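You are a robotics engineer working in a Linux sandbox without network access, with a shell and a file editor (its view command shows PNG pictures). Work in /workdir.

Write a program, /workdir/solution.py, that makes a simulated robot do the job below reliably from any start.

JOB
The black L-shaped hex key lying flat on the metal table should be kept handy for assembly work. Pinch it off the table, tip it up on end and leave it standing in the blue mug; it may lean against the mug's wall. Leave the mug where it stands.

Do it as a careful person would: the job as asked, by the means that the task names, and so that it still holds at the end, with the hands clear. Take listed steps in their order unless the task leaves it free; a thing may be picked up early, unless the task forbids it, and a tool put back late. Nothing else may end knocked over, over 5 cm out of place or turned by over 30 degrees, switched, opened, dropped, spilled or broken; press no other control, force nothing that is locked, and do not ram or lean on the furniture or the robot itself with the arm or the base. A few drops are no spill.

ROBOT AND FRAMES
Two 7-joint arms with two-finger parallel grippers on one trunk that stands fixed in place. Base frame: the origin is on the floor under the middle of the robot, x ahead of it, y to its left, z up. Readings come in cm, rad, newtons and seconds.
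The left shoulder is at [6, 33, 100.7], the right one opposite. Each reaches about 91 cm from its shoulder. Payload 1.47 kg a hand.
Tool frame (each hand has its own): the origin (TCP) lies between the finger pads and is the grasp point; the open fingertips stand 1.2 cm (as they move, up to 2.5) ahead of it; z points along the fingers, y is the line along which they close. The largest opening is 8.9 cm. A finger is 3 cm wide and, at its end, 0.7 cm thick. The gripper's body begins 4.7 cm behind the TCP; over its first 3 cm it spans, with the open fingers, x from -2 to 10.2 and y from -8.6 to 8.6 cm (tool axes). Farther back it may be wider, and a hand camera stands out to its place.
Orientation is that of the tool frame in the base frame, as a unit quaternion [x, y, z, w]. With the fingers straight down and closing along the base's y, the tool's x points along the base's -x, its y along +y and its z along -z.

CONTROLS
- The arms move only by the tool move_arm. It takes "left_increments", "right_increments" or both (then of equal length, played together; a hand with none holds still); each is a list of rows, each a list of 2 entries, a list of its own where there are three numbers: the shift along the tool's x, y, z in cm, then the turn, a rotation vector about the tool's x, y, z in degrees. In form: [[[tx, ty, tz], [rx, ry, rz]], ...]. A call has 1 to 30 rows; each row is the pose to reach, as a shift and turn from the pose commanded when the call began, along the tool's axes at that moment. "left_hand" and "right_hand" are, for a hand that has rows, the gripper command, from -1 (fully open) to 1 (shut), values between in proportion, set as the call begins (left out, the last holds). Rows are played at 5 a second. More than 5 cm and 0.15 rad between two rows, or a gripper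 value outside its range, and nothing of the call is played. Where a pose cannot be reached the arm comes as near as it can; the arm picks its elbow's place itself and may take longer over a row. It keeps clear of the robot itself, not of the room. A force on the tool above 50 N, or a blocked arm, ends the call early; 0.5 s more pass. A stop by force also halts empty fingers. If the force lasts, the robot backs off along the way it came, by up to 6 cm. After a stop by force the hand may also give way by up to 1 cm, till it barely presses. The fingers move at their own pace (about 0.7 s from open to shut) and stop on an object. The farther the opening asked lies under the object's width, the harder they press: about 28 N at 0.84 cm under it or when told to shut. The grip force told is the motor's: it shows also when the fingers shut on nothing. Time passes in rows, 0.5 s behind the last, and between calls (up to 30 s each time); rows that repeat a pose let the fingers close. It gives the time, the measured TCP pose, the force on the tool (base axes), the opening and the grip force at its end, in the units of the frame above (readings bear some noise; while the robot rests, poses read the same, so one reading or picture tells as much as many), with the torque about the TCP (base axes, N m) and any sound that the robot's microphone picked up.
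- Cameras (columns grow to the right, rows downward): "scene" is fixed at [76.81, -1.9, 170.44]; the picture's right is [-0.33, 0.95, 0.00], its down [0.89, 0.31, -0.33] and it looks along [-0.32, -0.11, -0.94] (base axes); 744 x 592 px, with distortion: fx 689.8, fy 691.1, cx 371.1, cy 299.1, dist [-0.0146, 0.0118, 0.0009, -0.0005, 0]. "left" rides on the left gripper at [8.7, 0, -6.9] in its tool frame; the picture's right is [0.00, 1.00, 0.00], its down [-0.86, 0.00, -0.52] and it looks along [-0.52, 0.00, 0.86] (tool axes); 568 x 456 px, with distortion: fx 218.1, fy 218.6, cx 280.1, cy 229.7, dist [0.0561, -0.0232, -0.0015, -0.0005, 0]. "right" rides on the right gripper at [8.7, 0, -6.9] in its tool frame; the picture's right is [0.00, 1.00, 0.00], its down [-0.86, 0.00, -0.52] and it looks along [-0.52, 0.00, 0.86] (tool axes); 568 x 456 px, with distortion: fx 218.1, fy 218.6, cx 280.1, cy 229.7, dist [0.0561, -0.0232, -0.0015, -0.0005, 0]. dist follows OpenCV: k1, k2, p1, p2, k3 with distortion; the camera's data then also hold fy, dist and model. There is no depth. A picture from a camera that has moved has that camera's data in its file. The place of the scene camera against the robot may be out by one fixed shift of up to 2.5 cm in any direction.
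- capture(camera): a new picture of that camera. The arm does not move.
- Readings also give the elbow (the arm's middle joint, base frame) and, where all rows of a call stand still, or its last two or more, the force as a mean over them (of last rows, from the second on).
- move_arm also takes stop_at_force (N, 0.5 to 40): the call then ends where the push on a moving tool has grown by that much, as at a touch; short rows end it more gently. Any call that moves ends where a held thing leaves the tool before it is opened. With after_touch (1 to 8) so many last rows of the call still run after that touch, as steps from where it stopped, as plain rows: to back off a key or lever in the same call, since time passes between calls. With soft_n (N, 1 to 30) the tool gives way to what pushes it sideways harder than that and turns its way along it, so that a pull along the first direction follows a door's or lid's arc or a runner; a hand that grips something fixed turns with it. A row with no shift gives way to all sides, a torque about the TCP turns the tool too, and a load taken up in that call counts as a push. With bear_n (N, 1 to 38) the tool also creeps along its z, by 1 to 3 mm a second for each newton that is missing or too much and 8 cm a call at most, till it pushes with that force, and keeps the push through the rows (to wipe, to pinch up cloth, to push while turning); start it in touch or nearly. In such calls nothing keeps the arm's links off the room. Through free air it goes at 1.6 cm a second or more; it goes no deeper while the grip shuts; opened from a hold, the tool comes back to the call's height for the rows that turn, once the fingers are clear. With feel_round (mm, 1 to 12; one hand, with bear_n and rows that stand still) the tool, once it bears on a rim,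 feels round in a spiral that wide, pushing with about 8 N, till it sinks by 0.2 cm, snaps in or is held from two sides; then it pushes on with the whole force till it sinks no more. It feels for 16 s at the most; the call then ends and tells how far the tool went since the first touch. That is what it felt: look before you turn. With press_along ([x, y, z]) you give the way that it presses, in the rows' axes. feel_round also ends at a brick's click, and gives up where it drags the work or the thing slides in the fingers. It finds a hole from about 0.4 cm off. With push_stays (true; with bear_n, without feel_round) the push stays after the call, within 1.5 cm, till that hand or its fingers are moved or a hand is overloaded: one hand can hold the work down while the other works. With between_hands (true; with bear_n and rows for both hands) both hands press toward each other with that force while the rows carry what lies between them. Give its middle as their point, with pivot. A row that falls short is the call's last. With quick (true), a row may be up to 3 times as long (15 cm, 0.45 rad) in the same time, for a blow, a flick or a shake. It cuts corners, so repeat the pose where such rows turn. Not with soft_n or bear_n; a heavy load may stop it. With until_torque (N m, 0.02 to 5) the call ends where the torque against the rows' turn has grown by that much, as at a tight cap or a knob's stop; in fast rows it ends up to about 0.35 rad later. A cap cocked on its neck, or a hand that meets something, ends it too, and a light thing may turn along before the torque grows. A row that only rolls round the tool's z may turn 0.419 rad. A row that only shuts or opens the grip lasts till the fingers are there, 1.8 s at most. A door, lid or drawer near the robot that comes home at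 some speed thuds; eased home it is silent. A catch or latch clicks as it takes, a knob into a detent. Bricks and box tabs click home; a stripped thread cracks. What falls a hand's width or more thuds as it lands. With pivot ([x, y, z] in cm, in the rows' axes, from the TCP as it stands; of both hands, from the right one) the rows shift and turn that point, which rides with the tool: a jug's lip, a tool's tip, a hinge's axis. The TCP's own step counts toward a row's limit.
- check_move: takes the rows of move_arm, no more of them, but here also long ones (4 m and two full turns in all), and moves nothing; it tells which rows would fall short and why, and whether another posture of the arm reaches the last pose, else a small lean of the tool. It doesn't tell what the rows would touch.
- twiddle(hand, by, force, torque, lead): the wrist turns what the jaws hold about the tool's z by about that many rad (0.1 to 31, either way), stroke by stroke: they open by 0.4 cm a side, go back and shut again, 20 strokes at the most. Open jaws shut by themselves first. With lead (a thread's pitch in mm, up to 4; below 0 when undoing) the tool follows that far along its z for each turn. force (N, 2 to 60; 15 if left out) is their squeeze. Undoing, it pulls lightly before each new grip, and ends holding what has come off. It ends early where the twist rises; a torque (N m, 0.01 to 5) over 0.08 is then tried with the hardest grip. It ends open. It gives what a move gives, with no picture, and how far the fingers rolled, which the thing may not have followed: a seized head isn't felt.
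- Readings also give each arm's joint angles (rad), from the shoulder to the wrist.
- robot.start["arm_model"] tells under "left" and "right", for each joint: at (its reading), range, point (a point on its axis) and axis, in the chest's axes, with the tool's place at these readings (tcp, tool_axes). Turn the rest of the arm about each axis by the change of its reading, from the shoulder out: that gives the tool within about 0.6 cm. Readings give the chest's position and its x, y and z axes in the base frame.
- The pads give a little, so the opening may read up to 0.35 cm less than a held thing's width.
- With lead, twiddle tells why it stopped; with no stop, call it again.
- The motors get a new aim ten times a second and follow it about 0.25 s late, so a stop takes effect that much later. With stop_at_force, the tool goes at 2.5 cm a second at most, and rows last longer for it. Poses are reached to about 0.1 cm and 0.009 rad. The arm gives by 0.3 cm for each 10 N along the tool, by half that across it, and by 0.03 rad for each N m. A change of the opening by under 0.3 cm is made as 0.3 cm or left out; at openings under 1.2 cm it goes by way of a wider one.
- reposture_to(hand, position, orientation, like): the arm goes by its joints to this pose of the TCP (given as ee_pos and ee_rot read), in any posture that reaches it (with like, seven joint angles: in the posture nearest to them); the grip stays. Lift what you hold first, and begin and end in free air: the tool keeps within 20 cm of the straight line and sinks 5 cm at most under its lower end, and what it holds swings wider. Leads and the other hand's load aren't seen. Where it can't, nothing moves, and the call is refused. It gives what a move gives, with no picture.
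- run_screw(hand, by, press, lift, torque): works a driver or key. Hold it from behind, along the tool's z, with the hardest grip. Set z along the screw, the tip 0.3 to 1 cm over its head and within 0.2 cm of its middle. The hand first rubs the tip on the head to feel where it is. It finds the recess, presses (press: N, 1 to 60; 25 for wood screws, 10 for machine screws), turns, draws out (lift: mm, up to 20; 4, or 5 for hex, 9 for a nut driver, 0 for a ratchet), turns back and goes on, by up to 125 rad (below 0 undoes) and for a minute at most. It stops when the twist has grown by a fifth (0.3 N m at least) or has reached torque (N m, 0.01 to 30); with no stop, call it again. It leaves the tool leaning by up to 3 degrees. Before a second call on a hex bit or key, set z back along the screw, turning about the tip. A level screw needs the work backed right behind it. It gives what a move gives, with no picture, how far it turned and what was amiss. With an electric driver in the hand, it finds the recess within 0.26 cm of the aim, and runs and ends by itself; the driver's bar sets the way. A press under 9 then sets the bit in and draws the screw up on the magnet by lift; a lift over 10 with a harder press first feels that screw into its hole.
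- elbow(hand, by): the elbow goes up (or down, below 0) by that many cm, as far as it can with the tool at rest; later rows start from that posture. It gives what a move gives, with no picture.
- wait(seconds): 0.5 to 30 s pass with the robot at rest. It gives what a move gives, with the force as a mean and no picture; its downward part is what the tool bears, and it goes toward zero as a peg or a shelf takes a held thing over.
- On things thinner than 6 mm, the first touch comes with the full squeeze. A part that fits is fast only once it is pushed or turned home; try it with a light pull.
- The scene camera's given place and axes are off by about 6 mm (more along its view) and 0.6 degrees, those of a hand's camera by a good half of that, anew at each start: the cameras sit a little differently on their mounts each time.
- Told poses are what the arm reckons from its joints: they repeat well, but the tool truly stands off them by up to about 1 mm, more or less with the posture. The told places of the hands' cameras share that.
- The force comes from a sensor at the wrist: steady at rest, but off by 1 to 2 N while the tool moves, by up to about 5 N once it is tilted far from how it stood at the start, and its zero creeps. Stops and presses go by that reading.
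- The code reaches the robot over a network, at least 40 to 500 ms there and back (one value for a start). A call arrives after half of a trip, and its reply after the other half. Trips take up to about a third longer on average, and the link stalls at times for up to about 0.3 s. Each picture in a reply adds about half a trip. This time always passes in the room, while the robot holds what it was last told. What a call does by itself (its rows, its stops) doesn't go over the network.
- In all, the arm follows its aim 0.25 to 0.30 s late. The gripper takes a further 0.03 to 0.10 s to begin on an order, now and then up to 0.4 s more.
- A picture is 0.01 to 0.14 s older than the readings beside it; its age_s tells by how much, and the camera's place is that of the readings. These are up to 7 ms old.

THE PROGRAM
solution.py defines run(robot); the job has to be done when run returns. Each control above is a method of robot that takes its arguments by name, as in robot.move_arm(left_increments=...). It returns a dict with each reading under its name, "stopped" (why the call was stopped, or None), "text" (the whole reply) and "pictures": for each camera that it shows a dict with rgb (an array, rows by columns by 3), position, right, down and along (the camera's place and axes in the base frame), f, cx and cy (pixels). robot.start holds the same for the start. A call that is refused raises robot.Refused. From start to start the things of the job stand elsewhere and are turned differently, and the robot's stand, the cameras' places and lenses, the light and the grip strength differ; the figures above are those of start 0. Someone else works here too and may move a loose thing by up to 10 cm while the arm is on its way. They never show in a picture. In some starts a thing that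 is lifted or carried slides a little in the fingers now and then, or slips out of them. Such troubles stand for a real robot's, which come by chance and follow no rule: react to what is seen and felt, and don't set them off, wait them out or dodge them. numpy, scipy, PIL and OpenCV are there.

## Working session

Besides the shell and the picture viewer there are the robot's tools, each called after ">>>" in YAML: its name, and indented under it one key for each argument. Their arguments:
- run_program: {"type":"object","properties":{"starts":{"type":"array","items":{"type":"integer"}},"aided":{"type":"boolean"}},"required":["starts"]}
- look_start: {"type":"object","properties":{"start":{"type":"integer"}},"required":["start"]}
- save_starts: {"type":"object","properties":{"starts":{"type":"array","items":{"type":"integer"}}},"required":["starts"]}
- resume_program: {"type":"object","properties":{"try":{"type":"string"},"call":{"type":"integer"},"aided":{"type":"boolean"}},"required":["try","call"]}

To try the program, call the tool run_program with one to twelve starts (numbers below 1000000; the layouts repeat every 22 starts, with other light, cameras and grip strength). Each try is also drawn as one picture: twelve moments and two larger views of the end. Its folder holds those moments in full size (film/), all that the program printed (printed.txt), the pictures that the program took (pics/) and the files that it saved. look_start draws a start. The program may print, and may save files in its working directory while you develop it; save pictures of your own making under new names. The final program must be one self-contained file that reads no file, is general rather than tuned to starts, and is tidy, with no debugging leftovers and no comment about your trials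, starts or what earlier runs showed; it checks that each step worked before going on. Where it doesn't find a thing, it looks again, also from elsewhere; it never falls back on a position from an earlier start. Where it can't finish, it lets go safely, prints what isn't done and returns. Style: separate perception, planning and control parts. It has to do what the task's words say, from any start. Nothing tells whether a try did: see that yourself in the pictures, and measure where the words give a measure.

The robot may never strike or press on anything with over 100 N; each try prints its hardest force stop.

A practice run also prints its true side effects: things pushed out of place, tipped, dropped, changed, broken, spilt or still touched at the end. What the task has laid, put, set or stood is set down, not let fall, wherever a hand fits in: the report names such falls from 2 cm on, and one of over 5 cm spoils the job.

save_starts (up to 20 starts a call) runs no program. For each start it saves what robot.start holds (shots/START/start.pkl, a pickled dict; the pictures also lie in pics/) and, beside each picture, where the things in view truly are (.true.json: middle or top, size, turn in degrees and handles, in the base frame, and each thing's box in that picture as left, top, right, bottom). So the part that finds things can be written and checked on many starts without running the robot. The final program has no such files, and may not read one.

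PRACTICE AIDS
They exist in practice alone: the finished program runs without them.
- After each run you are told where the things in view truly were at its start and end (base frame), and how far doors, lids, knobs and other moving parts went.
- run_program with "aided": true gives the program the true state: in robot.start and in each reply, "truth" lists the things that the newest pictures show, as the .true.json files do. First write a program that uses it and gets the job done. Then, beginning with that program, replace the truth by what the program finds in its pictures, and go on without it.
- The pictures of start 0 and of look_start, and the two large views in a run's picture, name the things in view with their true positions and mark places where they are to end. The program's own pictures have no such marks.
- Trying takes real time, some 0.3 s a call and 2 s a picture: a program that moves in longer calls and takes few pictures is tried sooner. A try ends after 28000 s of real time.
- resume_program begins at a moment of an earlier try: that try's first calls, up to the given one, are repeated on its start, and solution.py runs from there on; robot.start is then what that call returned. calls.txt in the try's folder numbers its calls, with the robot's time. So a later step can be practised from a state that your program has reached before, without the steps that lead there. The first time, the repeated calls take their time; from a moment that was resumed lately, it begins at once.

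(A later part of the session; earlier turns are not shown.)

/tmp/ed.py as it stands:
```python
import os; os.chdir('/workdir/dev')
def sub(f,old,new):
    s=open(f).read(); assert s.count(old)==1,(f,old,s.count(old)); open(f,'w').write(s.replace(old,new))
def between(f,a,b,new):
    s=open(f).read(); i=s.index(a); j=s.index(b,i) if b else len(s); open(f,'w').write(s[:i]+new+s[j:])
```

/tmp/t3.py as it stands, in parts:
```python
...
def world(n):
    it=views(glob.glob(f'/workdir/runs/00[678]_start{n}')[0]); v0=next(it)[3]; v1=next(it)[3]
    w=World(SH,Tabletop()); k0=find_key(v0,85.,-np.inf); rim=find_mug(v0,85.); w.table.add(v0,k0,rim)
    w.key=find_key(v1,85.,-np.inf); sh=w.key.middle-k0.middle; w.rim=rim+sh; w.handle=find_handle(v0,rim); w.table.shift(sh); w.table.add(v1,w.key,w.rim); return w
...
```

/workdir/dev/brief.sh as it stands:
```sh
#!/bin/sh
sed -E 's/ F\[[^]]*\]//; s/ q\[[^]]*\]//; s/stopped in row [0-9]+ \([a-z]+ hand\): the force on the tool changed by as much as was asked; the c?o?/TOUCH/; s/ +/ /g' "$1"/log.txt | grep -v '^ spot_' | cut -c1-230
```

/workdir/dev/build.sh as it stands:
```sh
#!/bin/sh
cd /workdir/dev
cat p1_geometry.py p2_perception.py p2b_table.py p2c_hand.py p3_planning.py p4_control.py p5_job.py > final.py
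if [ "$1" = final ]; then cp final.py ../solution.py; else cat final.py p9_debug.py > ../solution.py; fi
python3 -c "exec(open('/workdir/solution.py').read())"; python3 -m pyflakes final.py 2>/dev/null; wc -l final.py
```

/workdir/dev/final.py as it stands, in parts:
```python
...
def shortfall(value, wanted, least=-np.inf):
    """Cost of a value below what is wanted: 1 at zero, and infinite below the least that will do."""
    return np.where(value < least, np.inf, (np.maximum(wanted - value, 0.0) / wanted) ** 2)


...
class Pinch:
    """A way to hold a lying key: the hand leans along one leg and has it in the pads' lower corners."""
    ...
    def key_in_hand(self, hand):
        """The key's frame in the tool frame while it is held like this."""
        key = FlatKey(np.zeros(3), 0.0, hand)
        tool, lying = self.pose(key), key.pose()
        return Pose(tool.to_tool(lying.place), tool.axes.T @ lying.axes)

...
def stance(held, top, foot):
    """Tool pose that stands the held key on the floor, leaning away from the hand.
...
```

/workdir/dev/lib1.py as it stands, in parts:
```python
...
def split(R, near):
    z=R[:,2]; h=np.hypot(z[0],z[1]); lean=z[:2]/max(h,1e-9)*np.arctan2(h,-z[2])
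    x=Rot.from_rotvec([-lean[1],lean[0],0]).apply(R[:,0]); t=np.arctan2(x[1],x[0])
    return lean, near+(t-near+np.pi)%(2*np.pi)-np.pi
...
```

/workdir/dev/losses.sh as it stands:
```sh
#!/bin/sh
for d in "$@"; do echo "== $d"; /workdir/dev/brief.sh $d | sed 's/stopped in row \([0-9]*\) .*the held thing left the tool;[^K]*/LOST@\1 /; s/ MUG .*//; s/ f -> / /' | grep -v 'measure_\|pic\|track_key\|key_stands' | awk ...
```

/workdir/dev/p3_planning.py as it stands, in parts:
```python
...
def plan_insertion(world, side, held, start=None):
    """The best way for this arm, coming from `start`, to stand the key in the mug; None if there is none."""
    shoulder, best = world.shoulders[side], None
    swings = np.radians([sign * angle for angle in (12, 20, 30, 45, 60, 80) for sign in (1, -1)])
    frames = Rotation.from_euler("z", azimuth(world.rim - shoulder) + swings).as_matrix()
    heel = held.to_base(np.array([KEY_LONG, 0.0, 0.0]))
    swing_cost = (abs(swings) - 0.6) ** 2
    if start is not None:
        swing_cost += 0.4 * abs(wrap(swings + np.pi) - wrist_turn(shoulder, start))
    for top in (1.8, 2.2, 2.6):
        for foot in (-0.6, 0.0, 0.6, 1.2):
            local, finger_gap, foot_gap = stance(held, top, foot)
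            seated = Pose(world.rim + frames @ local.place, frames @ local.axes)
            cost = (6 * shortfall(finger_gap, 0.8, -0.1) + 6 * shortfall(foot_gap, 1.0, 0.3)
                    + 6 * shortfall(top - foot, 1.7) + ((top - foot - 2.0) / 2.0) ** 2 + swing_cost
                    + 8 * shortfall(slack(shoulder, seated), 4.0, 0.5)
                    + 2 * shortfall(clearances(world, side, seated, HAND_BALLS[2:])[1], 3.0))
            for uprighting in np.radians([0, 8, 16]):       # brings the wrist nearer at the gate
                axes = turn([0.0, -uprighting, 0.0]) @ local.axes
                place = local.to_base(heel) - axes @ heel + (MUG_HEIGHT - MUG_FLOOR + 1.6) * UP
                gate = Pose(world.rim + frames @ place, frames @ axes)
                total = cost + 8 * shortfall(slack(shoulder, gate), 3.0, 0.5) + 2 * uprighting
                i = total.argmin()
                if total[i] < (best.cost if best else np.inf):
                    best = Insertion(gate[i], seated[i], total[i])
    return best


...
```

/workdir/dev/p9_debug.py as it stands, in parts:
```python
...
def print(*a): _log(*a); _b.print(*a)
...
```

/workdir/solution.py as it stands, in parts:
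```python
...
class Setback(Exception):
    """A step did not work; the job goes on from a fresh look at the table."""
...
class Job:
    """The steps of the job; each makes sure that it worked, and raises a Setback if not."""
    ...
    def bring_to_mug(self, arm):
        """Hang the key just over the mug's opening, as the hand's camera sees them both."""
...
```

```bash
cd /workdir; for s in 0 16; do echo == $s; dev/brief.sh runs/012_start$s | sed -n '/HOOK/,$p'; done; dev/brief.sh runs/012_start3 | grep -B14 -A8 Setback
```

```text
== 0
 HOOK rim shifted 5.888922462522431
 > stand_in_mug
 > bring_to_mug
 51 move r n20 f -> [ 70. ,-32.1,106.3] w0.71 KEY [71.7, -31.9, 101.9] y-156.0 t75 z[97.0, 106.7] MUG [61.6, -28.6]
 pic 6 right KEY [71.7, -31.9, 101.9] y-156.0 t75 z[97.0, 106.7] MUG [61.6, -28.6]
 measure_held_key pose([-2.4 -0.14 1.25] x[ 0.7 -0. 0.71] y[ 0.02 -1. -0.03])
 measure_mug [ 61.7 -28.74 94.5 ] 0.85
 measure_mug [ 68.51 -32.51 94.5 ] 0.08
 53 move r n5 f -> [ 61. ,-28.8,106.3] w0.71 KEY [62.8, -28.5, 101.8] y-151.0 t76 z[97.0, 106.6] MUG [61.6, -28.6]
 pic 7 right KEY [62.8, -28.5, 101.8] y-151.0 t76 z[97.0, 106.6] MUG [61.6, -28.6]
 measure_held_key pose([-2.66 -0.29 1.06] x[0.73 0.02 0.69] y[ 0.11 -0.99 -0.08])
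 measure_mug [ 61.67 -28.72 94.5 ] 0.91
 measure_mug [ 62.33 -20.24 94.5 ] 0.15
 measure_mug [ 58.06 -22.38 94.5 ] 0.21
 55 move r n3 f -> [ 61. ,-28.6,104.9] w0.71 KEY [62.7, -28.6, 100.4] y-144.0 t71 z[95.7, 105.1] MUG [61.6, -28.6]
 59 move r n17 f4.0 -> [ 61. ,-28.4, 96.7] w0.71 KEY [62.6, -28.4, 92.1] y-142.0 t71 z[87.4, 96.8] MUG [61.6, -28.6]
 63 move r n20 f1.5 -> [ 61. ,-28.5, 94.8] w0.71 TOUCHKEY [62.6, -28.6, 90.3] y-142.0 t71 z[85.6, 95.0] MUG [61.6, -28.6]
 lower 0.32
 65 move r n4 f -> [ 61. ,-28.5, 94.8] w1.67 KEY [62.9, -28.5, 90.1] y-141.0 t68 z[85.5, 94.8] MUG [61.6, -28.6]
 67 move r n9 f -> [ 61.1,-28.6, 98.4] w1.67 KEY [62.9, -28.5, 90.1] y-141.0 t68 z[85.5, 94.8] MUG [61.6, -28.6]
 69 move r n7 f -> [ 57.9,-29. ,109.1] w1.67 KEY [62.9, -28.5, 90.1] y-141.0 t68 z[85.5, 94.8] MUG [61.6, -28.6]
 pic 8 right KEY [62.9, -28.5, 90.1] y-141.0 t68 z[85.5, 94.8] MUG [61.6, -28.6]
 measure_mug [ 61.54 -28.78 94.5 ] 0.9
 measure_mug [100.13 -41.58 94.5 ] 0.24
 measure_mug [ 55.89 -23.91 94.5 ] 0.18
 key_stands_in_mug True
The hex key stands in the mug.
 > clear_hands
 75 repo r n0 f -> [ 39. ,-55.6,115.7] w1.67 KEY [62.9, -28.5, 90.1] y-141.0 t68 z[85.5, 94.8] MUG [61.6, -28.6]
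== 16
 HOOK rim shifted 3.4268947241965324
 > stand_in_mug
 > bring_to_mug
 127 move r n17 f -> [ 67.1,-31.9,106.1] w0.72 KEY [68.9, -31.6, 101.6] y-156.0 t76 z[96.8, 106.5] MUG [76.9, -28.8]
 pic 13 right KEY [68.9, -31.6, 101.6] y-156.0 t76 z[96.8, 106.5] MUG [76.9, -28.8]
 measure_held_key pose([-2.48 -0.05 1.15] x[0.7 0. 0.71] y[ 0.02 -1. -0.01])
 measure_mug [ 77.03 -28.81 94.5 ] 0.78
 129 move r n5 f -> [ 76.5,-28.9,106.4] w0.72 KEY [78.2, -28.5, 101.9] y-153.0 t76 z[97.0, 106.7] MUG [76.9, -28.8]
 pic 14 right KEY [78.2, -28.5, 101.9] y-153.0 t76 z[97.0, 106.7] MUG [76.9, -28.8]
 measure_held_key pose([-2.47 -0.07 1.18] x[0.71 0.01 0.71] y[ 0.03 -1. -0.02])
 measure_mug [ 76.97 -28.91 94.5 ] 0.61
 131 move r n2 f -> [ 76.2,-29.1,105.3] w0.72 KEY [78.0, -28.7, 100.8] y-153.0 t76 z[95.9, 105.6] MUG [76.9, -28.8]
 135 move r n17 f4.0 -> [ 76.3,-29. , 97.1] w0.72 KEY [78.1, -28.6, 92.6] y-153.0 t76 z[87.7, 97.4] MUG [76.9, -28.8]
 140 move r n20 f1.5 -> [ 76.4,-29.1, 94.9] w0.72 TOUCHKEY [78.2, -28.7, 90.4] y-152.0 t75 z[85.6, 95.2] MUG [76.9, -28.8]
 lower 0.02
 141 move r n4 f -> [ 76.4,-29.1, 94.9] w1.68 KEY [77.9, -28.3, 90.4] y-115.0 t79 z[85.4, 95.4] MUG [76.9, -28.8]
 144 move r n9 f -> [ 76.3,-29.1, 98.5] w1.68 KEY [77.9, -28.3, 90.4] y-115.0 t79 z[85.4, 95.4] MUG [76.9, -28.8]
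 146 move r n8 f -> [ 71.9,-29.2,108.5] w1.68 KEY [77.9, -28.3, 90.4] y-115.0 t79 z[85.4, 95.4] MUG [76.9, -28.8]
 pic 15 right KEY [77.9, -28.3, 90.4] y-115.0 t79 z[85.4, 95.4] MUG [76.9, -28.8]
 measure_mug [ 76.93 -28.85 94.5 ] 0.69
 measure_mug [ 74.21 -36.63 94.5 ] 0.06
 key_stands_in_mug True
The hex key stands in the mug.
 > clear_hands
 152 repo r n0 f -> [ 39. ,-55.5,115.7] w1.68 KEY [77.9, -28.3, 90.4] y-115.0 t79 z[85.4, 95.4] MUG [76.9, -28.8]
 pic 1 right KEY [67.7, -14.6, 85.3] y77.0 t0 z[85.0, 85.6] MUG [68.4, -50.1]
 measure_camera_shift [ 0.21 0.02 -0.4 ]
 measure_key key([ 69.1,-15.2, 85.3],77,1) 1.0
 pic 2 scene KEY [67.7, -14.6, 85.3] y77.0 t0 z[85.0, 85.6] MUG [68.4, -50.1]
 measure_mug [ 68.54 -50.29 94.5 ] 0.66
 best_pinch right(1.6,0.0,f0,p45)
 > pinch_key
 39 move r n3 f -> [ 68.3,-18.8,101.9] w2.35 KEY [67.7, -14.6, 85.3] y77.0 t0 z[85.0, 85.6] MUG [68.4, -50.1]
 44 move r n20 f4.0 -> [ 68.2,-18.8, 91.9] w2.35 KEY [67.7, -14.6, 85.3] y77.0 t0 z[85.0, 85.6] MUG [68.4, -50.1]
 46 move r n3 f4.0 -> [ 68.2,-18.8, 90.3] w2.35 KEY [67.2, -21.2, 85.3] y72.0 t0 z[85.0, 85.6] MUG [68.4, -50.1]
 pic 3 right KEY [67.0, -23.6, 85.3] y73.0 t0 z[85.0, 85.6] MUG [68.4, -50.1]
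 measure_camera_shift [ 0.18 -0.02 -0.41]
 measure_key key([ 70. ,-15.5, 85.3],73,1) 0.15
 track_key None
Setback: the key is not under the fingers.
 > survey
 49 move l n4 f -> [ 39. , 55.6,115.7] w2.35 KEY [67.0, -23.6, 85.3] y73.0 t0 z[85.0, 85.6] MUG [68.4, -50.1]
 53 move r n15 f -> [ 56.4,-33.7,101.7] w2.35 KEY [67.0, -23.6, 85.3] y73.0 t0 z[85.0, 85.6] MUG [68.4, -50.1]
 57 move r n14 f -> [ 39. ,-55.6,115.7] w2.35 KEY [67.0, -23.6, 85.3] y73.0 t0 z[85.0, 85.6] MUG [68.4, -50.1]
 58 repo r n0 f -> [ 39. ,-55.6,115.7] w2.35 KEY [67.0, -23.6, 85.3] y73.0 t0 z[85.0, 85.6] MUG [68.4, -50.1]
 60 move r n4 f -> [ 39. ,-55.5,115.7] w2.35 KEY [67.0, -23.6, 85.3] y73.0 t0 z[85.0, 85.6] MUG [68.4, -50.1]
 pic 4 scene KEY [67.0, -23.6, 85.3] y73.0 t0 z[85.0, 85.6] MUG [68.4, -50.1]
 measure_key key([ 68.4,-24.2, 85.3],73,1) 1.0
```

View /workdir/runs/012_start0/film.png

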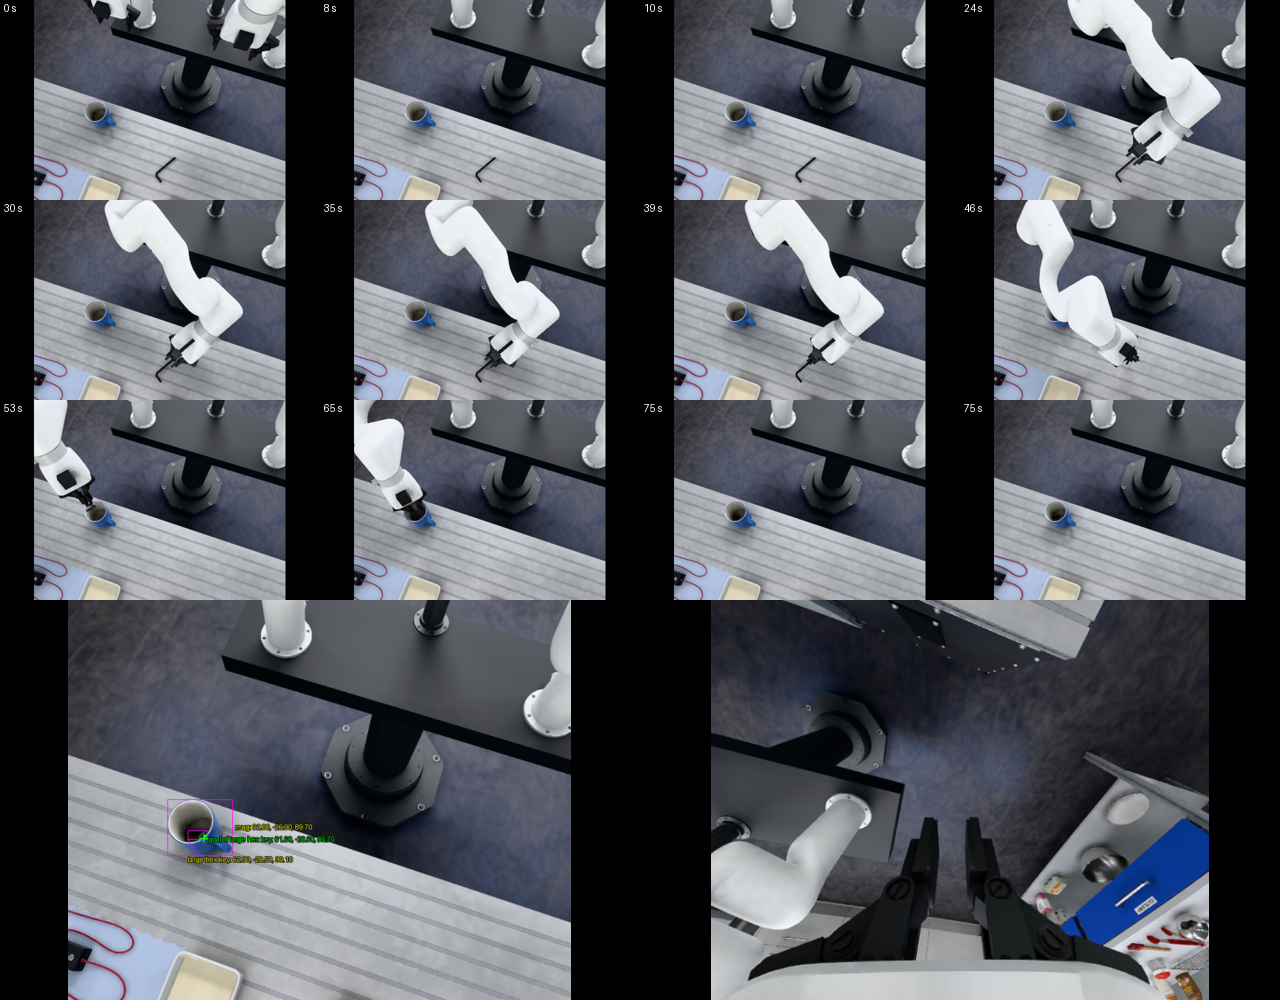

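```bash
cd /workdir; for d in runs/0{07,08,09,10,11,12}_*; do echo -n "$d  "; dev/brief.sh $d | grep best_pinch | tail -1 | tr -d '\n'; echo -n "  "; dev/brief.sh $d | grep ' KEY ' | grep 'TOUCH' | tail -1 | sed 's/.*KEY//; s/ MUG.*//' | tr -d '\n';  echo -n "  -> "; dev/brief.sh $d | grep ' KEY ' | tail -1 | sed 's/.*KEY//'; done
cd dev; ./build.sh; cat >> ../solution.py <<'E'

PATIENCE=1
_tip=Job.tip_up
def _t(self,arm):
    _tip(self,arm)
    if self.world.rim[1] < -35: self.bring_to_mug(arm)
    raise Setback('forced')
Job.tip_up=_t
E
```

```text
runs/007_start10      -> runs/007_start11      -> runs/007_start4      -> runs/007_start5      -> runs/007_start6      -> runs/007_start7      -> runs/007_start8      -> runs/007_start9      -> runs/008_start12   best_pinch left(1.1,0.0,f0,p35)   [73.5, -21.3, 90.5] y106.0 t83 z[85.7, 95.3]  ->  [74.3, -21.3, 90.4] y162.0 t83 z[85.5, 95.4] MUG [73.3, -20.0]
runs/008_start13   best_pinch right(1.6,0.0,f0,p45)   [73.8, -11.6, 85.3] y-45.0 t0 z[85.0, 85.6]  ->  [63.6, -50.6, 90.0] y-118.0 t116 z[85.5, 94.5]
runs/008_start14   best_pinch right(1.6,0.0,f0,p45)    ->  [76.3, -39.3, 90.2] y-140.0 t73 z[85.3, 95.2] MUG [75.4, -38.9]
runs/008_start15   best_pinch left(1.6,0.0,f0,p45)   [75.5, -10.9, 90.5] y98.0 t82 z[85.7, 95.4]  ->  [75.6, -8.8, 90.2] y-92.0 t108 z[85.5, 95.0] MUG [75.4, -9.6]
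runs/008_start16   best_pinch right(1.6,0.0,f0,p45)   [68.9, 11.0, 85.3] y60.0 t0 z[85.0, 85.6]  ->  [77.1, -29.3, 90.4] y169.0 t82 z[85.3, 95.4] MUG [76.9, -28.8]
runs/008_start17   best_pinch right(1.6,0.0,f0,p45)   [76.7, 16.1, 85.3] y45.0 t0 z[85.0, 85.6]  ->  [77.8, -24.6, 90.2] y-149.0 t70 z[85.3, 95.0] MUG [77.1, -24.3]
runs/008_start18   best_pinch left(1.6,0.0,f0,p45)   [64.6, 9.7, 90.4] y168.0 t77 z[85.6, 95.3]  ->  [64.8, 9.6, 90.3] y-173.0 t75 z[85.4, 95.2]
runs/008_start19   best_pinch left(1.6,0.0,f0,p45)   [69.7, 4.2, 90.4] y168.0 t75 z[85.6, 95.2]  ->  [69.9, 4.3, 90.3] y-176.0 t74 z[85.4, 95.2] MUG [68.7, 4.8]
runs/008_start20   best_pinch right(1.6,0.0,f0,p45)   [66.2, -11.6, 85.3] y60.0 t0 z[85.0, 85.6]  ->  [62.4, -10.5, 84.0] y142.0 t107 z[82.1, 85.8] MUG [74.3, -31.3]
runs/008_start21   best_pinch right(1.6,0.0,f0,p45)    ->  [78.9, -20.7, 90.1] y-166.0 t67 z[85.5, 94.6] MUG [77.7, -20.5]
runs/009_start1   best_pinch left(1.1,0.0,f0,p35)   [87.9, 1.6, 90.5] y148.0 t80 z[85.6, 95.3]  ->  [88.3, 2.4, 90.5] y-147.0 t85 z[85.5, 95.5] MUG [87.0, 2.5]
runs/009_start11   best_pinch right(1.6,0.0,f0,p45)   [85.3, -26.7, 90.5] y141.0 t79 z[85.6, 95.4]  ->  [85.8, -26.0, 90.5] y-158.0 t85 z[85.5, 95.4] MUG [84.4, -25.7]
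runs/009_start13   best_pinch right(1.6,0.0,f0,p45)   [75.0, 8.9, 85.3] y0.0 t0 z[85.0, 85.6]  ->  [-13.5, 28.6, 0.3] y-18.0 t0 z[0.0, 0.6] MUG [63.8, -51.5]
runs/009_start15   best_pinch left(1.6,0.0,f0,p45)   [76.0, -10.7, 90.5] y123.0 t82 z[85.7, 95.4]  ->  [76.8, -10.1, 90.4] y-174.0 t83 z[85.5, 95.4] MUG [75.4, -9.6]
runs/009_start20   best_pinch right(2.1,0.0,f0,p40)   [71.5, -16.2, 85.3] y47.0 t180 z[85.0, 85.6]  ->  [74.4, -31.7, 90.4] y134.0 t91 z[85.3, 95.5] MUG [74.3, -31.3]
runs/009_start4   best_pinch right(2.1,0.0,f0,p40)   [71.2, 5.6, 85.3] y75.0 t0 z[85.0, 85.6]  ->  [73.5, -20.8, 90.4] y161.0 t83 z[85.3, 95.4] MUG [73.4, -20.6]
runs/009_start8   best_pinch left(1.6,0.0,f0,p45)   [76.6, 9.5, 90.5] y97.0 t78 z[85.6, 95.4]  ->  [77.5, 10.0, 90.5] y175.0 t89 z[85.5, 95.5] MUG [76.7, 10.9]
runs/009_start9   best_pinch left(1.6,0.0,f0,p45)   [63.0, -17.7, 90.4] y93.0 t75 z[85.6, 95.2]  ->  [63.1, -17.7, 90.3] y107.0 t74 z[85.5, 95.1] MUG [63.4, -16.5]
runs/010_start18   best_pinch left(1.6,0.0,f0,p45)   [63.2, 9.6, 90.3] y101.0 t71 z[85.6, 95.0]  ->  [63.4, 9.4, 90.2] y113.0 t70 z[85.4, 95.0] MUG [63.7, 10.3]
runs/010_start2   best_pinch right(1.6,0.0,f0,p45)   [63.2, -11.7, 85.3] y48.0 t0 z[85.0, 85.6]  ->  [71.1, -27.6, 90.3] y138.0 t75 z[85.5, 95.2] MUG [70.5, -26.4]
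runs/011_start11   best_pinch right(1.6,0.0,f0,p45)   [85.5, -26.1, 90.4] y-180.0 t75 z[85.6, 95.2]  ->  [84.7, -25.7, 90.4] y-138.0 t86 z[85.3, 95.5] MUG [84.4, -25.7]
runs/011_start12   best_pinch left(1.1,0.0,f0,p35)   [74.0, -21.3, 90.5] y121.0 t82 z[85.7, 95.4]  ->  [72.9, -19.3, 90.1] y-56.0 t114 z[85.5, 94.6] MUG [73.3, -20.0]
runs/011_start13   best_pinch right(2.1,0.0,f0,p40)   [68.7, -23.0, 85.3] y89.0 t180 z[85.0, 85.6]  ->  [64.5, -51.5, 90.3] y112.0 t101 z[85.3, 95.3]
runs/011_start15   best_pinch left(1.6,0.0,f0,p45)   [76.0, -10.8, 90.5] y128.0 t82 z[85.7, 95.4]  ->  [76.4, -9.5, 90.5] y-116.0 t94 z[85.4, 95.5] MUG [75.4, -9.6]
runs/011_start20   best_pinch right(1.6,0.0,f0,p45)   [71.4, -9.1, 85.3] y60.0 t0 z[85.0, 85.6]  ->  [74.8, -30.4, 89.8] y-174.0 t122 z[85.5, 94.0] MUG [74.3, -31.3]
runs/011_start4   best_pinch right(2.1,0.0,f0,p40)   [73.5, -21.7, 90.2] y134.0 t67 z[85.6, 94.8]  ->  [73.3, -21.4, 89.7] y131.0 t56 z[85.5, 93.8] MUG [73.4, -20.6]
runs/011_start8   best_pinch left(1.6,0.0,f0,p45)   [76.5, 9.8, 90.4] y104.0 t76 z[85.6, 95.2]  ->  [76.9, 9.7, 90.3] y126.0 t75 z[85.4, 95.2] MUG [76.7, 10.9]
runs/011_start9   best_pinch left(1.6,0.0,f0,p45)   [64.1, -16.5, 90.3] y146.0 t106 z[85.5, 95.0]  ->  [64.4, -16.8, 90.2] y143.0 t110 z[85.5, 94.9] MUG [63.4, -16.5]
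runs/012_start0   best_pinch right(1.6,0.0,f0,p45)    ->  [62.9, -28.5, 90.1] y-141.0 t68 z[85.5, 94.8] MUG [61.6, -28.6]
runs/012_start16   best_pinch right(1.6,0.0,f0,p45)   [73.7, -6.7, 85.3] y-45.0 t0 z[85.0, 85.6]  ->  [77.9, -28.3, 90.4] y-115.0 t79 z[85.4, 95.4] MUG [76.9, -28.8]
runs/012_start3   best_pinch right(1.6,0.0,f0,p45)   [67.0, -23.6, 85.3] y73.0 t0 z[85.0, 85.6]  ->  [69.0, -50.9, 90.4] y158.0 t81 z[85.4, 95.4] MUG [68.4, -50.1]
runs/012_start5   best_pinch right(1.6,0.0,f0,p45)   [60.6, -44.0, 90.4] y107.0 t76 z[85.6, 95.2]  ->  [61.0, -42.9, 90.4] y153.0 t89 z[85.3, 95.5] MUG [60.9, -42.9]
1426 final.pysed: can't read runs/007_start10/log.txt: No such file or directory
sed: can't read runs/007_start10/log.txt: No such file or directory
sed: can't read runs/007_start10/log.txt: No such file or directory
sed: can't read runs/007_start11/log.txt: No such file or directory
sed: can't read runs/007_start11/log.txt: No such file or directory
sed: can't read runs/007_start11/log.txt: No such file or directory
sed: can't read runs/007_start4/log.txt: No such file or directory
sed: can't read runs/007_start4/log.txt: No such file or directory
sed: can't read runs/007_start4/log.txt: No such file or directory
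sed: can't read runs/007_start5/log.txt: No such file or directory
sed: can't read runs/007_start5/log.txt: No such file or directory
sed: can't read runs/007_start5/log.txt: No such file or directory
sed: can't read runs/007_start6/log.txt: No such file or directory
sed: can't read runs/007_start6/log.txt: No such file or directory
sed: can't read runs/007_start6/log.txt: No such file or directory
sed: can't read runs/007_start7/log.txt: No such file or directory
sed: can't read runs/007_start7/log.txt: No such file or directory
sed: can't read runs/007_start7/log.txt: No such file or directory
sed: can't read runs/007_start8/log.txt: No such file or directory
sed: can't read runs/007_start8/log.txt: No such file or directory
sed: can't read runs/007_start8/log.txt: No such file or directory
sed: can't read runs/007_start9/log.txt: No such file or directory
sed: can't read runs/007_start9/log.txt: No such file or directory
sed: can't read runs/007_start9/log.txt: No such file or directory
```

>>> run_program:
  starts: [0,5]
  aided: true

```text
start 0: the program ran to its end; ended at 78 s after 32 calls; force stops 0; side effects: none; picture: runs/013_start0/film.png
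truly, at the start (base frame, cm): large hex key middle [71.3, 0.8, 85.3], turned -32.0 degrees; mug top [61.6, -28.6, 85.7], turned 76.0 degrees; mug middle [62.0, -26.9, 89.7], turned 76.0 degrees
truly, at the end (base frame, cm): large hex key middle [66.4, 0.9, 85.3], turned 60.0 degrees; mug top [61.6, -28.6, 85.7], turned 76.0 degrees; mug middle [62.0, -26.9, 89.7], turned 76.0 degrees
truly, parts that move: control cabinet door turns from 0 (shut) to 115 (open) degrees: 0 at the start, 0 to 0 on the way, 0 at the end
Setback: forced.
Not done: the hex key is not seen to stand in the mug.

start 5: the program ran to its end; ended at 157 s after 59 calls; force stops 0; side effects: none; picture: runs/013_start5/film.png
truly, at the start (base frame, cm): large hex key middle [62.8, 15.3, 85.3], turned -138.0 degrees; mug top [60.9, -42.9, 85.7], turned 93.0 degrees; mug middle [60.8, -41.1, 89.7], turned 93.0 degrees
truly, at the end (base frame, cm): large hex key middle [68.4, -23.8, 85.3], turned -30.0 degrees; mug top [60.9, -42.9, 85.7], turned 93.0 degrees; mug middle [60.8, -41.1, 89.7], turned 93.0 degrees
truly, parts that move: cabinet latch turns from 0 (shut) to 90 (open) degrees: -0 at the start, -0 to -0 on the way, -0 at the end; control cabinet door turns from 0 (shut) to 115 (open) degrees: 0 at the start, 0 to 0 on the way, 0 at the end; waffle iron lid turns from 0 (shut) to 100 (open) degrees: -0 at the start, -0 to -0 on the way, -0 at the end; browning dial turns from 0 (shut) to 240 (open) degrees: 0 at the start, 0 to 0 on the way, 0 at the end
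Setback: forced.
Not done: the hex key is not seen to stand in the mug.
```

```bash
cd /workdir; dev/brief.sh runs/011_start4 | tail -22; dev/brief.sh runs/011_start20 | tail -22; cat > /tmp/t16.py <<'E'
exec(open('/workdir/dev/final.py').read())
for along in (1.1,1.6,2.1):
  for pitch in (25,35,45):
    held=Pinch('right',along,0,0,np.radians(pitch)).key_in_hand(1)
    out=[]
    for top in (1.8,2.2,2.6):
        for foot in (-0.6,0,0.6,1.2):
            l,fg,ft=stance(held,top,foot)
            c=6*shortfall(fg,0.8,-0.1)+6*shortfall(ft,1.0,0.3)+6*shortfall(top-foot,1.7)+((top-foot-2)/2)**2
            out.append((float(c),top,foot,fg,ft))
    out.sort()
    print(along,pitch,' | '.join('c%.2f top%.1f foot%.1f fg%.2f ft%.2f'%o for o in out[:4]))
E
python3 /tmp/t16.py
```

```text
 measure_held_key pose([-2.92 -0.11 0.93] x[ 0.75 -0. 0.66] y[ 0.02 -1. -0.03])
 > stand_in_mug
 > bring_to_mug
 102 move r n14 f -> [ 73.3,-20.2,105.8] w0.71 KEY [73.7, -21.8, 101.8] y131.0 t68 z[97.1, 106.4] MUG [73.4, -20.6]
 pic 11 right KEY [73.7, -21.8, 101.8] y131.0 t68 z[97.1, 106.4] MUG [73.4, -20.6]
 measure_held_key pose([-2.82 -0.13 0.98] x[0.74 0. 0.67] y[ 0.03 -1. -0.03])
 measure_mug [ 73.23 -20.66 94.5 ] 0.73
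 104 move r n2 f -> [ 73.3,-20. ,104.8] w0.71 KEY [73.6, -21.6, 100.8] y131.0 t68 z[96.2, 105.5] MUG [73.4, -20.6]
 108 move r n17 f4.0 -> [ 73.2,-20.1, 96.5] w0.71 KEY [73.5, -21.7, 92.6] y132.0 t68 z[87.9, 97.2] MUG [73.4, -20.6]
 113 move r n20 f1.5 -> [ 73.2,-20.1, 94.2] w0.71 KEY [73.5, -21.7, 90.3] y132.0 t68 z[85.6, 94.9] MUG [73.4, -20.6]
 114 move r n7 f1.5 -> [ 73.2,-20.1, 94.1] w0.71 TOUCH KEY [73.5, -21.7, 90.2] y134.0 t67 z[85.6, 94.8] MUG [73.4, -20.6]
 lower -0.28
 116 move r n4 f -> [ 73.2,-20.1, 94.1] w1.68 KEY [73.3, -21.4, 89.7] y131.0 t56 z[85.5, 93.8] MUG [73.4, -20.6]
 119 move r n9 f -> [ 73.2,-20. , 97.7] w1.68 KEY [73.3, -21.4, 89.7] y131.0 t56 z[85.5, 93.8] MUG [73.4, -20.6]
 121 move r n8 f -> [ 68.8,-21.5,108.8] w1.68 KEY [73.3, -21.4, 89.7] y131.0 t56 z[85.5, 93.8] MUG [73.4, -20.6]
 pic 12 right KEY [73.3, -21.4, 89.7] y131.0 t56 z[85.5, 93.8] MUG [73.4, -20.6]
 measure_mug [ 73.14 -20.73 94.5 ] 0.65
 measure_mug [ 67.41 -14.29 94.5 ] 0.09
 key_stands_in_mug True
The hex key stands in the mug.
 > clear_hands
 125 repo r n0 f -> [ 39. ,-55.6,115.7] w1.68 KEY [73.3, -21.4, 89.7] y131.0 t56 z[85.5, 93.8] MUG [73.4, -20.6]
 pic 14 right KEY [71.0, -19.2, 92.7] y130.0 t77 z[87.8, 97.5] MUG [74.3, -31.3]
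 measure_held_key pose([-2.35 0.12 1.25] x[ 0.69 -0. 0.72] y[-0. -1. 0.])
 > stand_in_mug
 > bring_to_mug
 133 move r n14 f -> [ 74.4,-30.8,106.4] w0.71 KEY [74.8, -32.7, 101.9] y116.0 t77 z[97.0, 106.7] MUG [74.3, -31.3]
 pic 15 right KEY [74.8, -32.6, 101.8] y116.0 t77 z[97.0, 106.6] MUG [74.3, -31.3]
 measure_held_key pose([-2.31 0.16 1.3 ] x[ 0.69 -0.01 0.72] y[-0.02 -1. 0.01])
 measure_mug [ 74.17 -31.11 94.5 ] 0.76
 measure_mug [103.27 -33.37 94.5 ] 0.1
 135 move r n2 f -> [ 74. ,-30.6,105.5] w0.71 KEY [74.4, -32.5, 101.0] y114.0 t77 z[96.1, 105.8] MUG [74.3, -31.3]
 139 move r n17 f4.0 -> [ 73.9,-30.7, 97.3] w0.71 KEY [74.4, -32.6, 92.8] y115.0 t77 z[87.9, 97.6] MUG [74.3, -31.3]
 144 move r n20 f1.5 -> [ 73.9,-30.7, 95.1] w0.71 TOUCHKEY [74.3, -32.6, 90.5] y115.0 t77 z[85.6, 95.3] MUG [74.3, -31.3]
 lower -0.08
 146 move r n4 f -> [ 73.9,-30.7, 95.1] w1.68 KEY [74.8, -30.4, 89.8] y-174.0 t122 z[85.5, 94.0] MUG [74.3, -31.3]
 148 move r n9 f -> [ 73.9,-30.7, 98.6] w1.68 KEY [74.8, -30.4, 89.8] y-174.0 t122 z[85.5, 94.0] MUG [74.3, -31.3]
 151 move r n8 f -> [ 69.8,-31.1,108.8] w1.68 KEY [74.8, -30.4, 89.8] y-174.0 t122 z[85.5, 94.0] MUG [74.3, -31.3]
 pic 16 right KEY [74.8, -30.4, 89.8] y-174.0 t122 z[85.5, 94.0] MUG [74.3, -31.3]
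 measure_mug [ 74. -31.15 94.5 ] 0.66
 key_stands_in_mug True
The hex key stands in the mug.
 > clear_hands
 154 repo r n0 f -> [ 38.9,-55.6,115.7] w1.68 KEY [74.8, -30.4, 89.8] y-174.0 t122 z[85.5, 94.0] MUG [74.3, -31.3]
1.1 25 c3.54 top2.6 foot-0.6 fg0.22 ft0.96 | c5.23 top2.2 foot-0.6 fg0.07 ft0.97 | c5.33 top2.6 foot0.0 fg0.05 ft1.07 | c7.24 top2.2 foot0.0 fg-0.08 ft1.07
1.1 35 c0.59 top2.2 foot-0.6 fg0.59 ft0.97 | c0.77 top2.2 foot0.0 fg0.52 ft1.07 | c1.11 top2.2 foot0.6 fg0.47 ft1.01 | c2.12 top1.8 foot-0.6 fg0.33 ft0.97
1.1 45 c0.20 top1.8 foot0.0 fg0.66 ft1.07 | c0.24 top1.8 foot-0.6 fg0.65 ft0.97 | c0.50 top2.2 foot-0.6 fg0.61 ft0.97 | c0.56 top2.2 foot0.0 fg0.56 ft1.07
1.6 25 cinf top1.8 foot-0.6 fg-0.49 ft0.97 | cinf top1.8 foot0.0 fg-0.71 ft1.07 | cinf top1.8 foot0.6 fg-0.91 ft1.00 | cinf top1.8 foot1.2 fg-1.12 ft0.77
1.6 35 c1.54 top2.6 foot-0.6 fg0.45 ft0.96 | c1.85 top2.6 foot0.0 fg0.37 ft1.07 | c2.52 top2.6 foot0.6 fg0.28 ft1.01 | c2.71 top2.2 foot-0.6 fg0.28 ft0.97
1.6 45 c0.32 top2.2 foot0.0 fg0.62 ft1.07 | c0.43 top2.2 foot-0.6 fg0.63 ft0.97 | c0.68 top2.2 foot0.6 fg0.54 ft1.01 | c1.37 top1.8 foot-0.6 fg0.42 ft0.97
2.1 25 cinf top1.8 foot-0.6 fg-0.93 ft0.97 | cinf top1.8 foot0.0 fg-1.09 ft1.07 | cinf top1.8 foot0.6 fg-1.28 ft1.00 | cinf top1.8 foot1.2 fg-1.55 ft0.77
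2.1 35 c4.09 top2.6 foot-0.6 fg0.17 ft0.96 | c6.08 top2.6 foot0.0 fg0.00 ft1.07 | c7.34 top2.2 foot-0.6 fg-0.07 ft0.97 | cinf top1.8 foot-0.6 fg-0.31 ft0.97
2.1 45 c0.97 top2.6 foot-0.6 fg0.55 ft0.96 | c1.28 top2.6 foot0.0 fg0.44 ft1.07 | c1.44 top2.2 foot-0.6 fg0.43 ft0.97 | c1.56 top2.2 foot0.0 fg0.39 ft1.07
```

```bash
cd /workdir; python3 - <<'E'
import glob,re
for d in sorted(glob.glob('runs/0*/log.txt')):
    L=open(d).read().split('\n')
    idx=[i for i,l in enumerate(L) if re.search(r' w1\.[67]\d F',l)]
    if not idx: continue
    i=idx[0]
    prev=[l for l in L[:i] if ' move ' in l][-2:]
    def f(l):
        m=re.search(r'F(\[[^\]]*\])',l).group(1); k=re.search(r'KEY (\[[^\]]*\] y\S+ t\S+)',l)
        z=re.search(r'-> \[[^,]*,[^,]*,([^\]]*)\]',l).group(1)
        return '%s z%s %s'%(m.replace(' ',''),z.strip(),k.group(1) if k else '')
    print(d[5:-8].ljust(12),f(prev[-1]),' => ',f(L[i]))
E
```

```text
008_start12  [0.1,-0.1,0.1] z94.8 [73.5, -21.3, 90.5] y106.0 t83  =>  [0.,0.1,-0.4] z94.8 [74.3, -21.3, 90.4] y162.0 t83
008_start13  [0.5,0.5,0.7] z95. [65.1, -52.0, 90.5] y174.0 t75  =>  [0.4,0.5,0.3] z95. [63.6, -50.6, 90.0] y-118.0 t116
008_start14  [1.7,-0.9,0.7] z94.8 [76.4, -39.3, 90.5] y-177.0 t78  =>  [1.4,-1.,0.1] z94.8 [76.3, -39.3, 90.2] y-140.0 t73
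008_start15  [-0.1,0.2,0.5] z95.1 [75.5, -10.9, 90.5] y98.0 t82  =>  [-0.3,1.,-0.1] z95.1 [75.8, -9.0, 90.3] y-100.0 t105
008_start16  [0.2,-0.4,1.1] z95. [77.4, -30.0, 90.4] y133.0 t74  =>  [0.,-0.5,0.6] z95. [77.1, -29.3, 90.4] y169.0 t82
008_start17  [0.2,-0.6,0.3] z94.9 [78.1, -24.6, 90.3] y-158.0 t70  =>  [0.4,-0.5,0.3] z94.9 [77.8, -24.6, 90.2] y-149.0 t70
008_start18  [-0.6,-0.1,0.4] z94.9 [64.6, 9.7, 90.4] y168.0 t77  =>  [-0.5,0.1,0.2] z94.9 [64.8, 9.6, 90.3] y-173.0 t75
008_start19  [0.,-0.3,0.5] z95. [69.7, 4.2, 90.4] y168.0 t75  =>  [-0.3,-0.4,0.2] z95. [69.9, 4.3, 90.3] y-176.0 t74
008_start21  [0.,0.2,0.3] z94.9 [78.2, -20.8, 90.3] y-161.0 t76  =>  [-0.2,0.1,0.1] z94.9 [78.9, -20.7, 90.1] y-166.0 t67
009_start1   [1.2,0.8,0.9] z94.7 [87.9, 1.6, 90.5] y148.0 t80  =>  [1.,0.8,0.3] z94.7 [88.3, 2.4, 90.5] y-147.0 t85
009_start11  [-0.4,0.2,0.4] z94.8 [85.3, -26.7, 90.5] y141.0 t79  =>  [-0.7,0.1,-0.1] z94.8 [85.8, -26.0, 90.5] y-158.0 t85
009_start15  [-0.2,0.6,0.6] z95.1 [76.0, -10.7, 90.5] y123.0 t82  =>  [-0.2,0.5,0.] z95.1 [76.8, -10.1, 90.4] y-174.0 t83
009_start20  [0.1,0.,0.7] z94.4 [75.4, -31.4, 90.4] y152.0 t109  =>  [-0.1,0.1,0.3] z94.4 [74.4, -31.7, 90.4] y134.0 t91
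009_start4   [-0.3,-0.2,-0.4] z95.2 [73.1, -21.5, 91.1] y134.0 t62  =>  [-0.3,-0.2,-0.2] z95.2 [73.5, -20.8, 90.4] y161.0 t83
009_start8   [0.3,-0.4,0.] z95. [76.6, 9.5, 90.5] y97.0 t78  =>  [0.2,-0.3,-0.7] z95.1 [77.5, 10.0, 90.5] y175.0 t89
009_start9   [-0.5,-0.3,0.] z94.9 [63.0, -17.7, 90.4] y93.0 t75  =>  [-0.3,0.1,-0.6] z94.9 [63.1, -17.7, 90.3] y107.0 t74
010_start18  [-0.4,0.1,0.7] z94.9 [63.2, 9.6, 90.3] y101.0 t71  =>  [-0.4,0.1,0.] z94.9 [63.4, 9.4, 90.2] y113.0 t70
010_start2   [-0.2,0.2,0.4] z95. [70.7, -27.5, 90.5] y120.0 t77  =>  [-0.5,0.6,0.] z95. [71.1, -27.6, 90.3] y138.0 t75
011_start11  [-0.7,0.,0.1] z94.8 [85.5, -26.1, 90.4] y-180.0 t75  =>  [-0.7,0.,-0.8] z94.8 [84.7, -25.7, 90.4] y-138.0 t86
011_start12  [0.2,-0.1,-0.1] z94.8 [74.0, -21.3, 90.5] y121.0 t82  =>  [-0.1,-0.3,-0.1] z94.8 [74.1, -19.7, 90.4] y-93.0 t101
011_start13  [0.3,0.5,0.7] z94.6 [64.9, -51.9, 90.4] y133.0 t108  =>  [0.5,0.6,0.4] z94.6 [64.5, -51.5, 90.3] y112.0 t101
011_start15  [0.3,0.6,0.2] z95. [76.0, -10.8, 90.5] y128.0 t82  =>  [0.1,0.5,-0.2] z95. [76.4, -9.5, 90.5] y-116.0 t94
011_start20  [0.2,0.,0.6] z95.1 [74.3, -32.6, 90.5] y115.0 t77  =>  [0.1,0.1,0.1] z95.1 [74.8, -30.4, 89.8] y-174.0 t122
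011_start4   [-0.2,-0.2,-0.1] z94.1 [73.5, -21.7, 90.2] y134.0 t67  =>  [0.1,-0.1,-0.3] z94.1 [73.3, -21.4, 89.7] y131.0 t56
011_start8   [0.3,0.4,0.3] z94.8 [76.5, 9.8, 90.4] y104.0 t76  =>  [0.,-0.3,-0.4] z94.8 [76.9, 9.7, 90.3] y126.0 t75
011_start9   [0.,-0.3,0.5] z95. [64.1, -16.5, 90.3] y146.0 t106  =>  [0.2,0.,-0.2] z95. [64.4, -16.8, 90.2] y143.0 t110
012_start0   [0.2,0.4,-0.1] z94.8 [62.6, -28.6, 90.3] y-142.0 t71  =>  [0.2,0.5,0.] z94.8 [62.9, -28.5, 90.1] y-141.0 t68
012_start16  [-0.1,-0.4,1.3] z94.9 [78.2, -28.7, 90.4] y-152.0 t75  =>  [0.,-0.4,0.7] z94.9 [77.9, -28.3, 90.4] y-115.0 t79
012_start3   [-0.3,0.,0.6] z95. [68.5, -51.4, 90.4] y115.0 t76  =>  [-0.5,0.,0.4] z95. [69.0, -50.9, 90.4] y158.0 t81
012_start5   [-0.6,0.2,0.8] z94.8 [60.6, -44.0, 90.4] y107.0 t76  =>  [-0.7,0.4,0.6] z94.8 [61.0, -42.9, 90.4] y153.0 t89
```

```bash
cd /workdir/dev; python3 - <<'E'
exec(open('/tmp/ed.py').read())
sub('p3_planning.py','((top - foot - 2.0) / 2.0) ** 2','((top - foot - 2.0) / 1.2) ** 2')
E
./build.sh; cd /workdir; dev/losses.sh runs/011_* runs/012_* | cut -c1-200
```

```text
1426 final.py
== runs/011_start11
left(5.3,0.0,f0,p35) pinch_key
   73 move l n4 [85. ,34.4,87.9] w0.71 KEY [85.4, 35.8, 85.3] y-25.0 t0 z[85.0, 85.6]
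   75 move l n6 [85. ,34.4,91.2] w0.00 LOST@6 KEY [85.4, 36.2, 85.3] y-25.0 t0 z[85.0, 85.6]
     then KEY [85.4, 36.2, 85.3] y-25.0 t0 z[85.0, 85.6]
left(5.3,0.0,f0,p35) pinch_key
   116 move l n4 [85.1,34.8,87.9] w0.71 KEY [85.4, 36.2, 85.3] y-25.0 t0 z[85.0, 85.6]
   118 move l n6 [85.1,34.8,91.5] w0.00 LOST@6 KEY [85.2, 36.5, 85.3] y-20.0 t0 z[85.0, 85.6]
     then KEY [85.2, 36.5, 85.3] y-20.0 t0 z[85.0, 85.6]
right(1.6,0.0,f0,p45) pinch_key
   216 move r n4 [74.3,10.5,87.7] w0.71 KEY [76.9, 13.7, 85.3] y30.0 t0 z[85.0, 85.6]
   218 move r n6 [74.3,10.5,91.2] w0.00 LOST@6 KEY [76.3, 13.2, 85.3] y30.0 t0 z[85.0, 85.6]
     then KEY [76.3, 13.2, 85.3] y30.0 t0 z[85.0, 85.6]
right(1.6,0.0,f0,p45) tip_up
   > tip_up
   268 move r n18 [73.7, 8.8,91.5] w0.00 LOST@5 KEY [73.4, 17.7, 85.3] y14.0 t0 z[85.0, 85.6]
     then KEY [73.4, 17.7, 85.3] y14.0 t0 z[85.0, 85.6]
== runs/011_start12
== runs/011_start13
right(1.1,0.0,f0,p45) tip_up
   > tip_up
   151 move r n19 [76. , 7.1,91.9] w0.00 LOST@8 KEY [80.2, 15.2, 85.3] y9.0 t0 z[85.0, 85.6]
     then KEY [80.2, 15.2, 85.3] y9.0 t0 z[85.0, 85.6]
right(1.6,0.0,f0,p45) pinch_key
   194 move r n4 [76.5,13.2,87.8] w0.72 KEY [80.2, 15.2, 85.3] y8.0 t0 z[85.0, 85.6]
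   196 move r n6 [76.5,13.2,91.3] w0.00 LOST@6 KEY [79.9, 15.1, 85.3] y9.0 t0 z[85.0, 85.6]
     then KEY [79.9, 15.1, 85.3] y9.0 t0 z[85.0, 85.6]
right(1.6,0.0,f0,p45) bring_to_mug
   > bring_to_mug
   255 move r n17 [ 65.9,-45. ,106.9] w0.00 LOST@13 KEY [76.2, -35.3, 85.6] y-92.0 t157 z[84.3, 87.0]
     then KEY [75.3, -35.0, 85.3] y-94.0 t180 z[85.0, 85.6]
right(2.1,0.0,f0,p45) bring_to_mug
   > bring_to_mug
   351 move r n16 [ 67.8,-38.4,106.3] w0.00 LOST@10 KEY [88.1, -39.8, 85.8] y127.0 t175 z[85.0, 86.5]
     then KEY [88.1, -39.8, 85.7] y127.0 t176 z[85.0, 86.3]
right(2.1,0.0,f0,p45) pinch_key
   613 move r n4 [ 67.5,-25.8, 87.8] w0.72 KEY [69.0, -22.3, 85.3] y90.0 t180 z[85.0, 85.6]
   615 move r n6 [ 67.5,-25.8, 91.3] w0.00 LOST@6 KEY [68.8, -22.9, 85.3] y90.0 t180 z[85.0, 85.6]
     then KEY [68.8, -22.9, 85.3] y90.0 t180 z[85.0, 85.6]
right(2.1,0.0,f0,p40) pinch_key
   657 move r n4 [ 67.2,-26.1, 87.9] w0.72 KEY [68.8, -22.9, 85.3] y89.0 t180 z[85.0, 85.6]
   658 move r n6 [ 67.3,-26.1, 90.4] w0.00 LOST@5 KEY [68.7, -23.0, 85.3] y89.0 t180 z[85.0, 85.6]
     then KEY [68.7, -23.0, 85.3] y89.0 t180 z[85.0, 85.6]
== runs/011_start15
left(6.3,0.0,f180,p35) pinch_key
   46 move l n4 [71.2,17.4,87.9] w0.76 KEY [73.2, 16.4, 85.3] y-165.0 t0 z[85.0, 85.6]
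   48 move l n6 [71.2,17.4,91.4] w0.00 LOST@6 KEY [74.5, 14.1, 85.3] y-150.0 t0 z[85.0, 85.6]
     then KEY [74.5, 14.1, 85.3] y-150.0 t0 z[85.0, 85.6]
left(9.2,2.1,f90,p40) pinch_key
   90 move l n4 [70.8,11.8,87.9] w0.68 KEY [74.5, 14.1, 85.3] y-150.0 t0 z[85.0, 85.6]
   91 move l n6 [70.8,11.8,91.4] w0.00 LOST@6 KEY [75.7, 12.8, 85.3] y-143.0 t0 z[85.0, 85.6]
     then KEY [75.7, 12.8, 85.3] y-143.0 t0 z[85.0, 85.6]
left(9.2,2.1,f90,p40) pinch_key
   131 move l n4 [72.2, 9.9,87.9] w0.68 KEY [75.6, 12.7, 85.3] y-143.0 t0 z[85.0, 85.6]
   133 move l n6 [72.3,10. ,91.4] w0.00 LOST@6 KEY [77.2, 11.1, 85.3] y-134.0 t0 z[85.0, 85.6]
     then KEY [77.2, 11.1, 85.3] y-134.0 t0 z[85.0, 85.6]
left(9.2,2.1,f90,p40) lay_down
   > lay_down
   182 move l n16 [74.2, 6. ,91.5] w0.00 LOST@9 KEY [78.2, 9.5, 85.3] y-110.0 t0 z[85.0, 85.6]
     then KEY [78.2, 9.5, 85.3] y-110.0 t0 z[85.0, 85.6]
== runs/011_start20
right(1.6,0.0,f0,p45) tip_up
   > tip_up
   43 move r n14 [ 70.6,-19. , 95. ] w0.00 LOST@13 KEY [68.8, -19.1, 85.3] y76.0 t0 z[85.0, 85.6]
     then KEY [68.8, -19.1, 85.3] y76.0 t0 z[85.0, 85.6]
== runs/011_start4
== runs/011_start8
left(1.6,0.0,f0,p45) tip_up
   > tip_up
   80 move l n15 [71.9,34.2,92. ] w0.00 LOST@7 KEY [72.2, 39.1, 85.3] y64.0 t0 z[85.0, 85.6]
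     then KEY [72.2, 39.1, 85.3] y64.0 t0 z[85.0, 85.6]
left(1.6,0.0,f0,p45) pinch_key
   126 move l n4 [71.8,34.9,87.8] w0.70 KEY [72.2, 39.1, 85.3] y65.0 t0 z[85.0, 85.6]
   127 move l n6 [71.8,34.9,91. ] w0.00 LOST@6 KEY [71.5, 39.3, 85.3] y63.0 t0 z[85.0, 85.6]
     then KEY [71.5, 39.3, 85.3] y63.0 t0 z[85.0, 85.6]
== runs/011_start9
right(6.3,0.0,f180,p35) lay_down
   > lay_down
   45 move r n18 [62.5,10.6,91.5] w0.00 LOST@18 KEY [68.0, 13.7, 85.3] y-32.0 t180 z[85.0, 85.6]
     then KEY [68.0, 13.7, 85.3] y-32.0 t180 z[85.0, 85.6]
== runs/012_start0
== runs/012_start16
== runs/012_start3
== runs/012_start5
```

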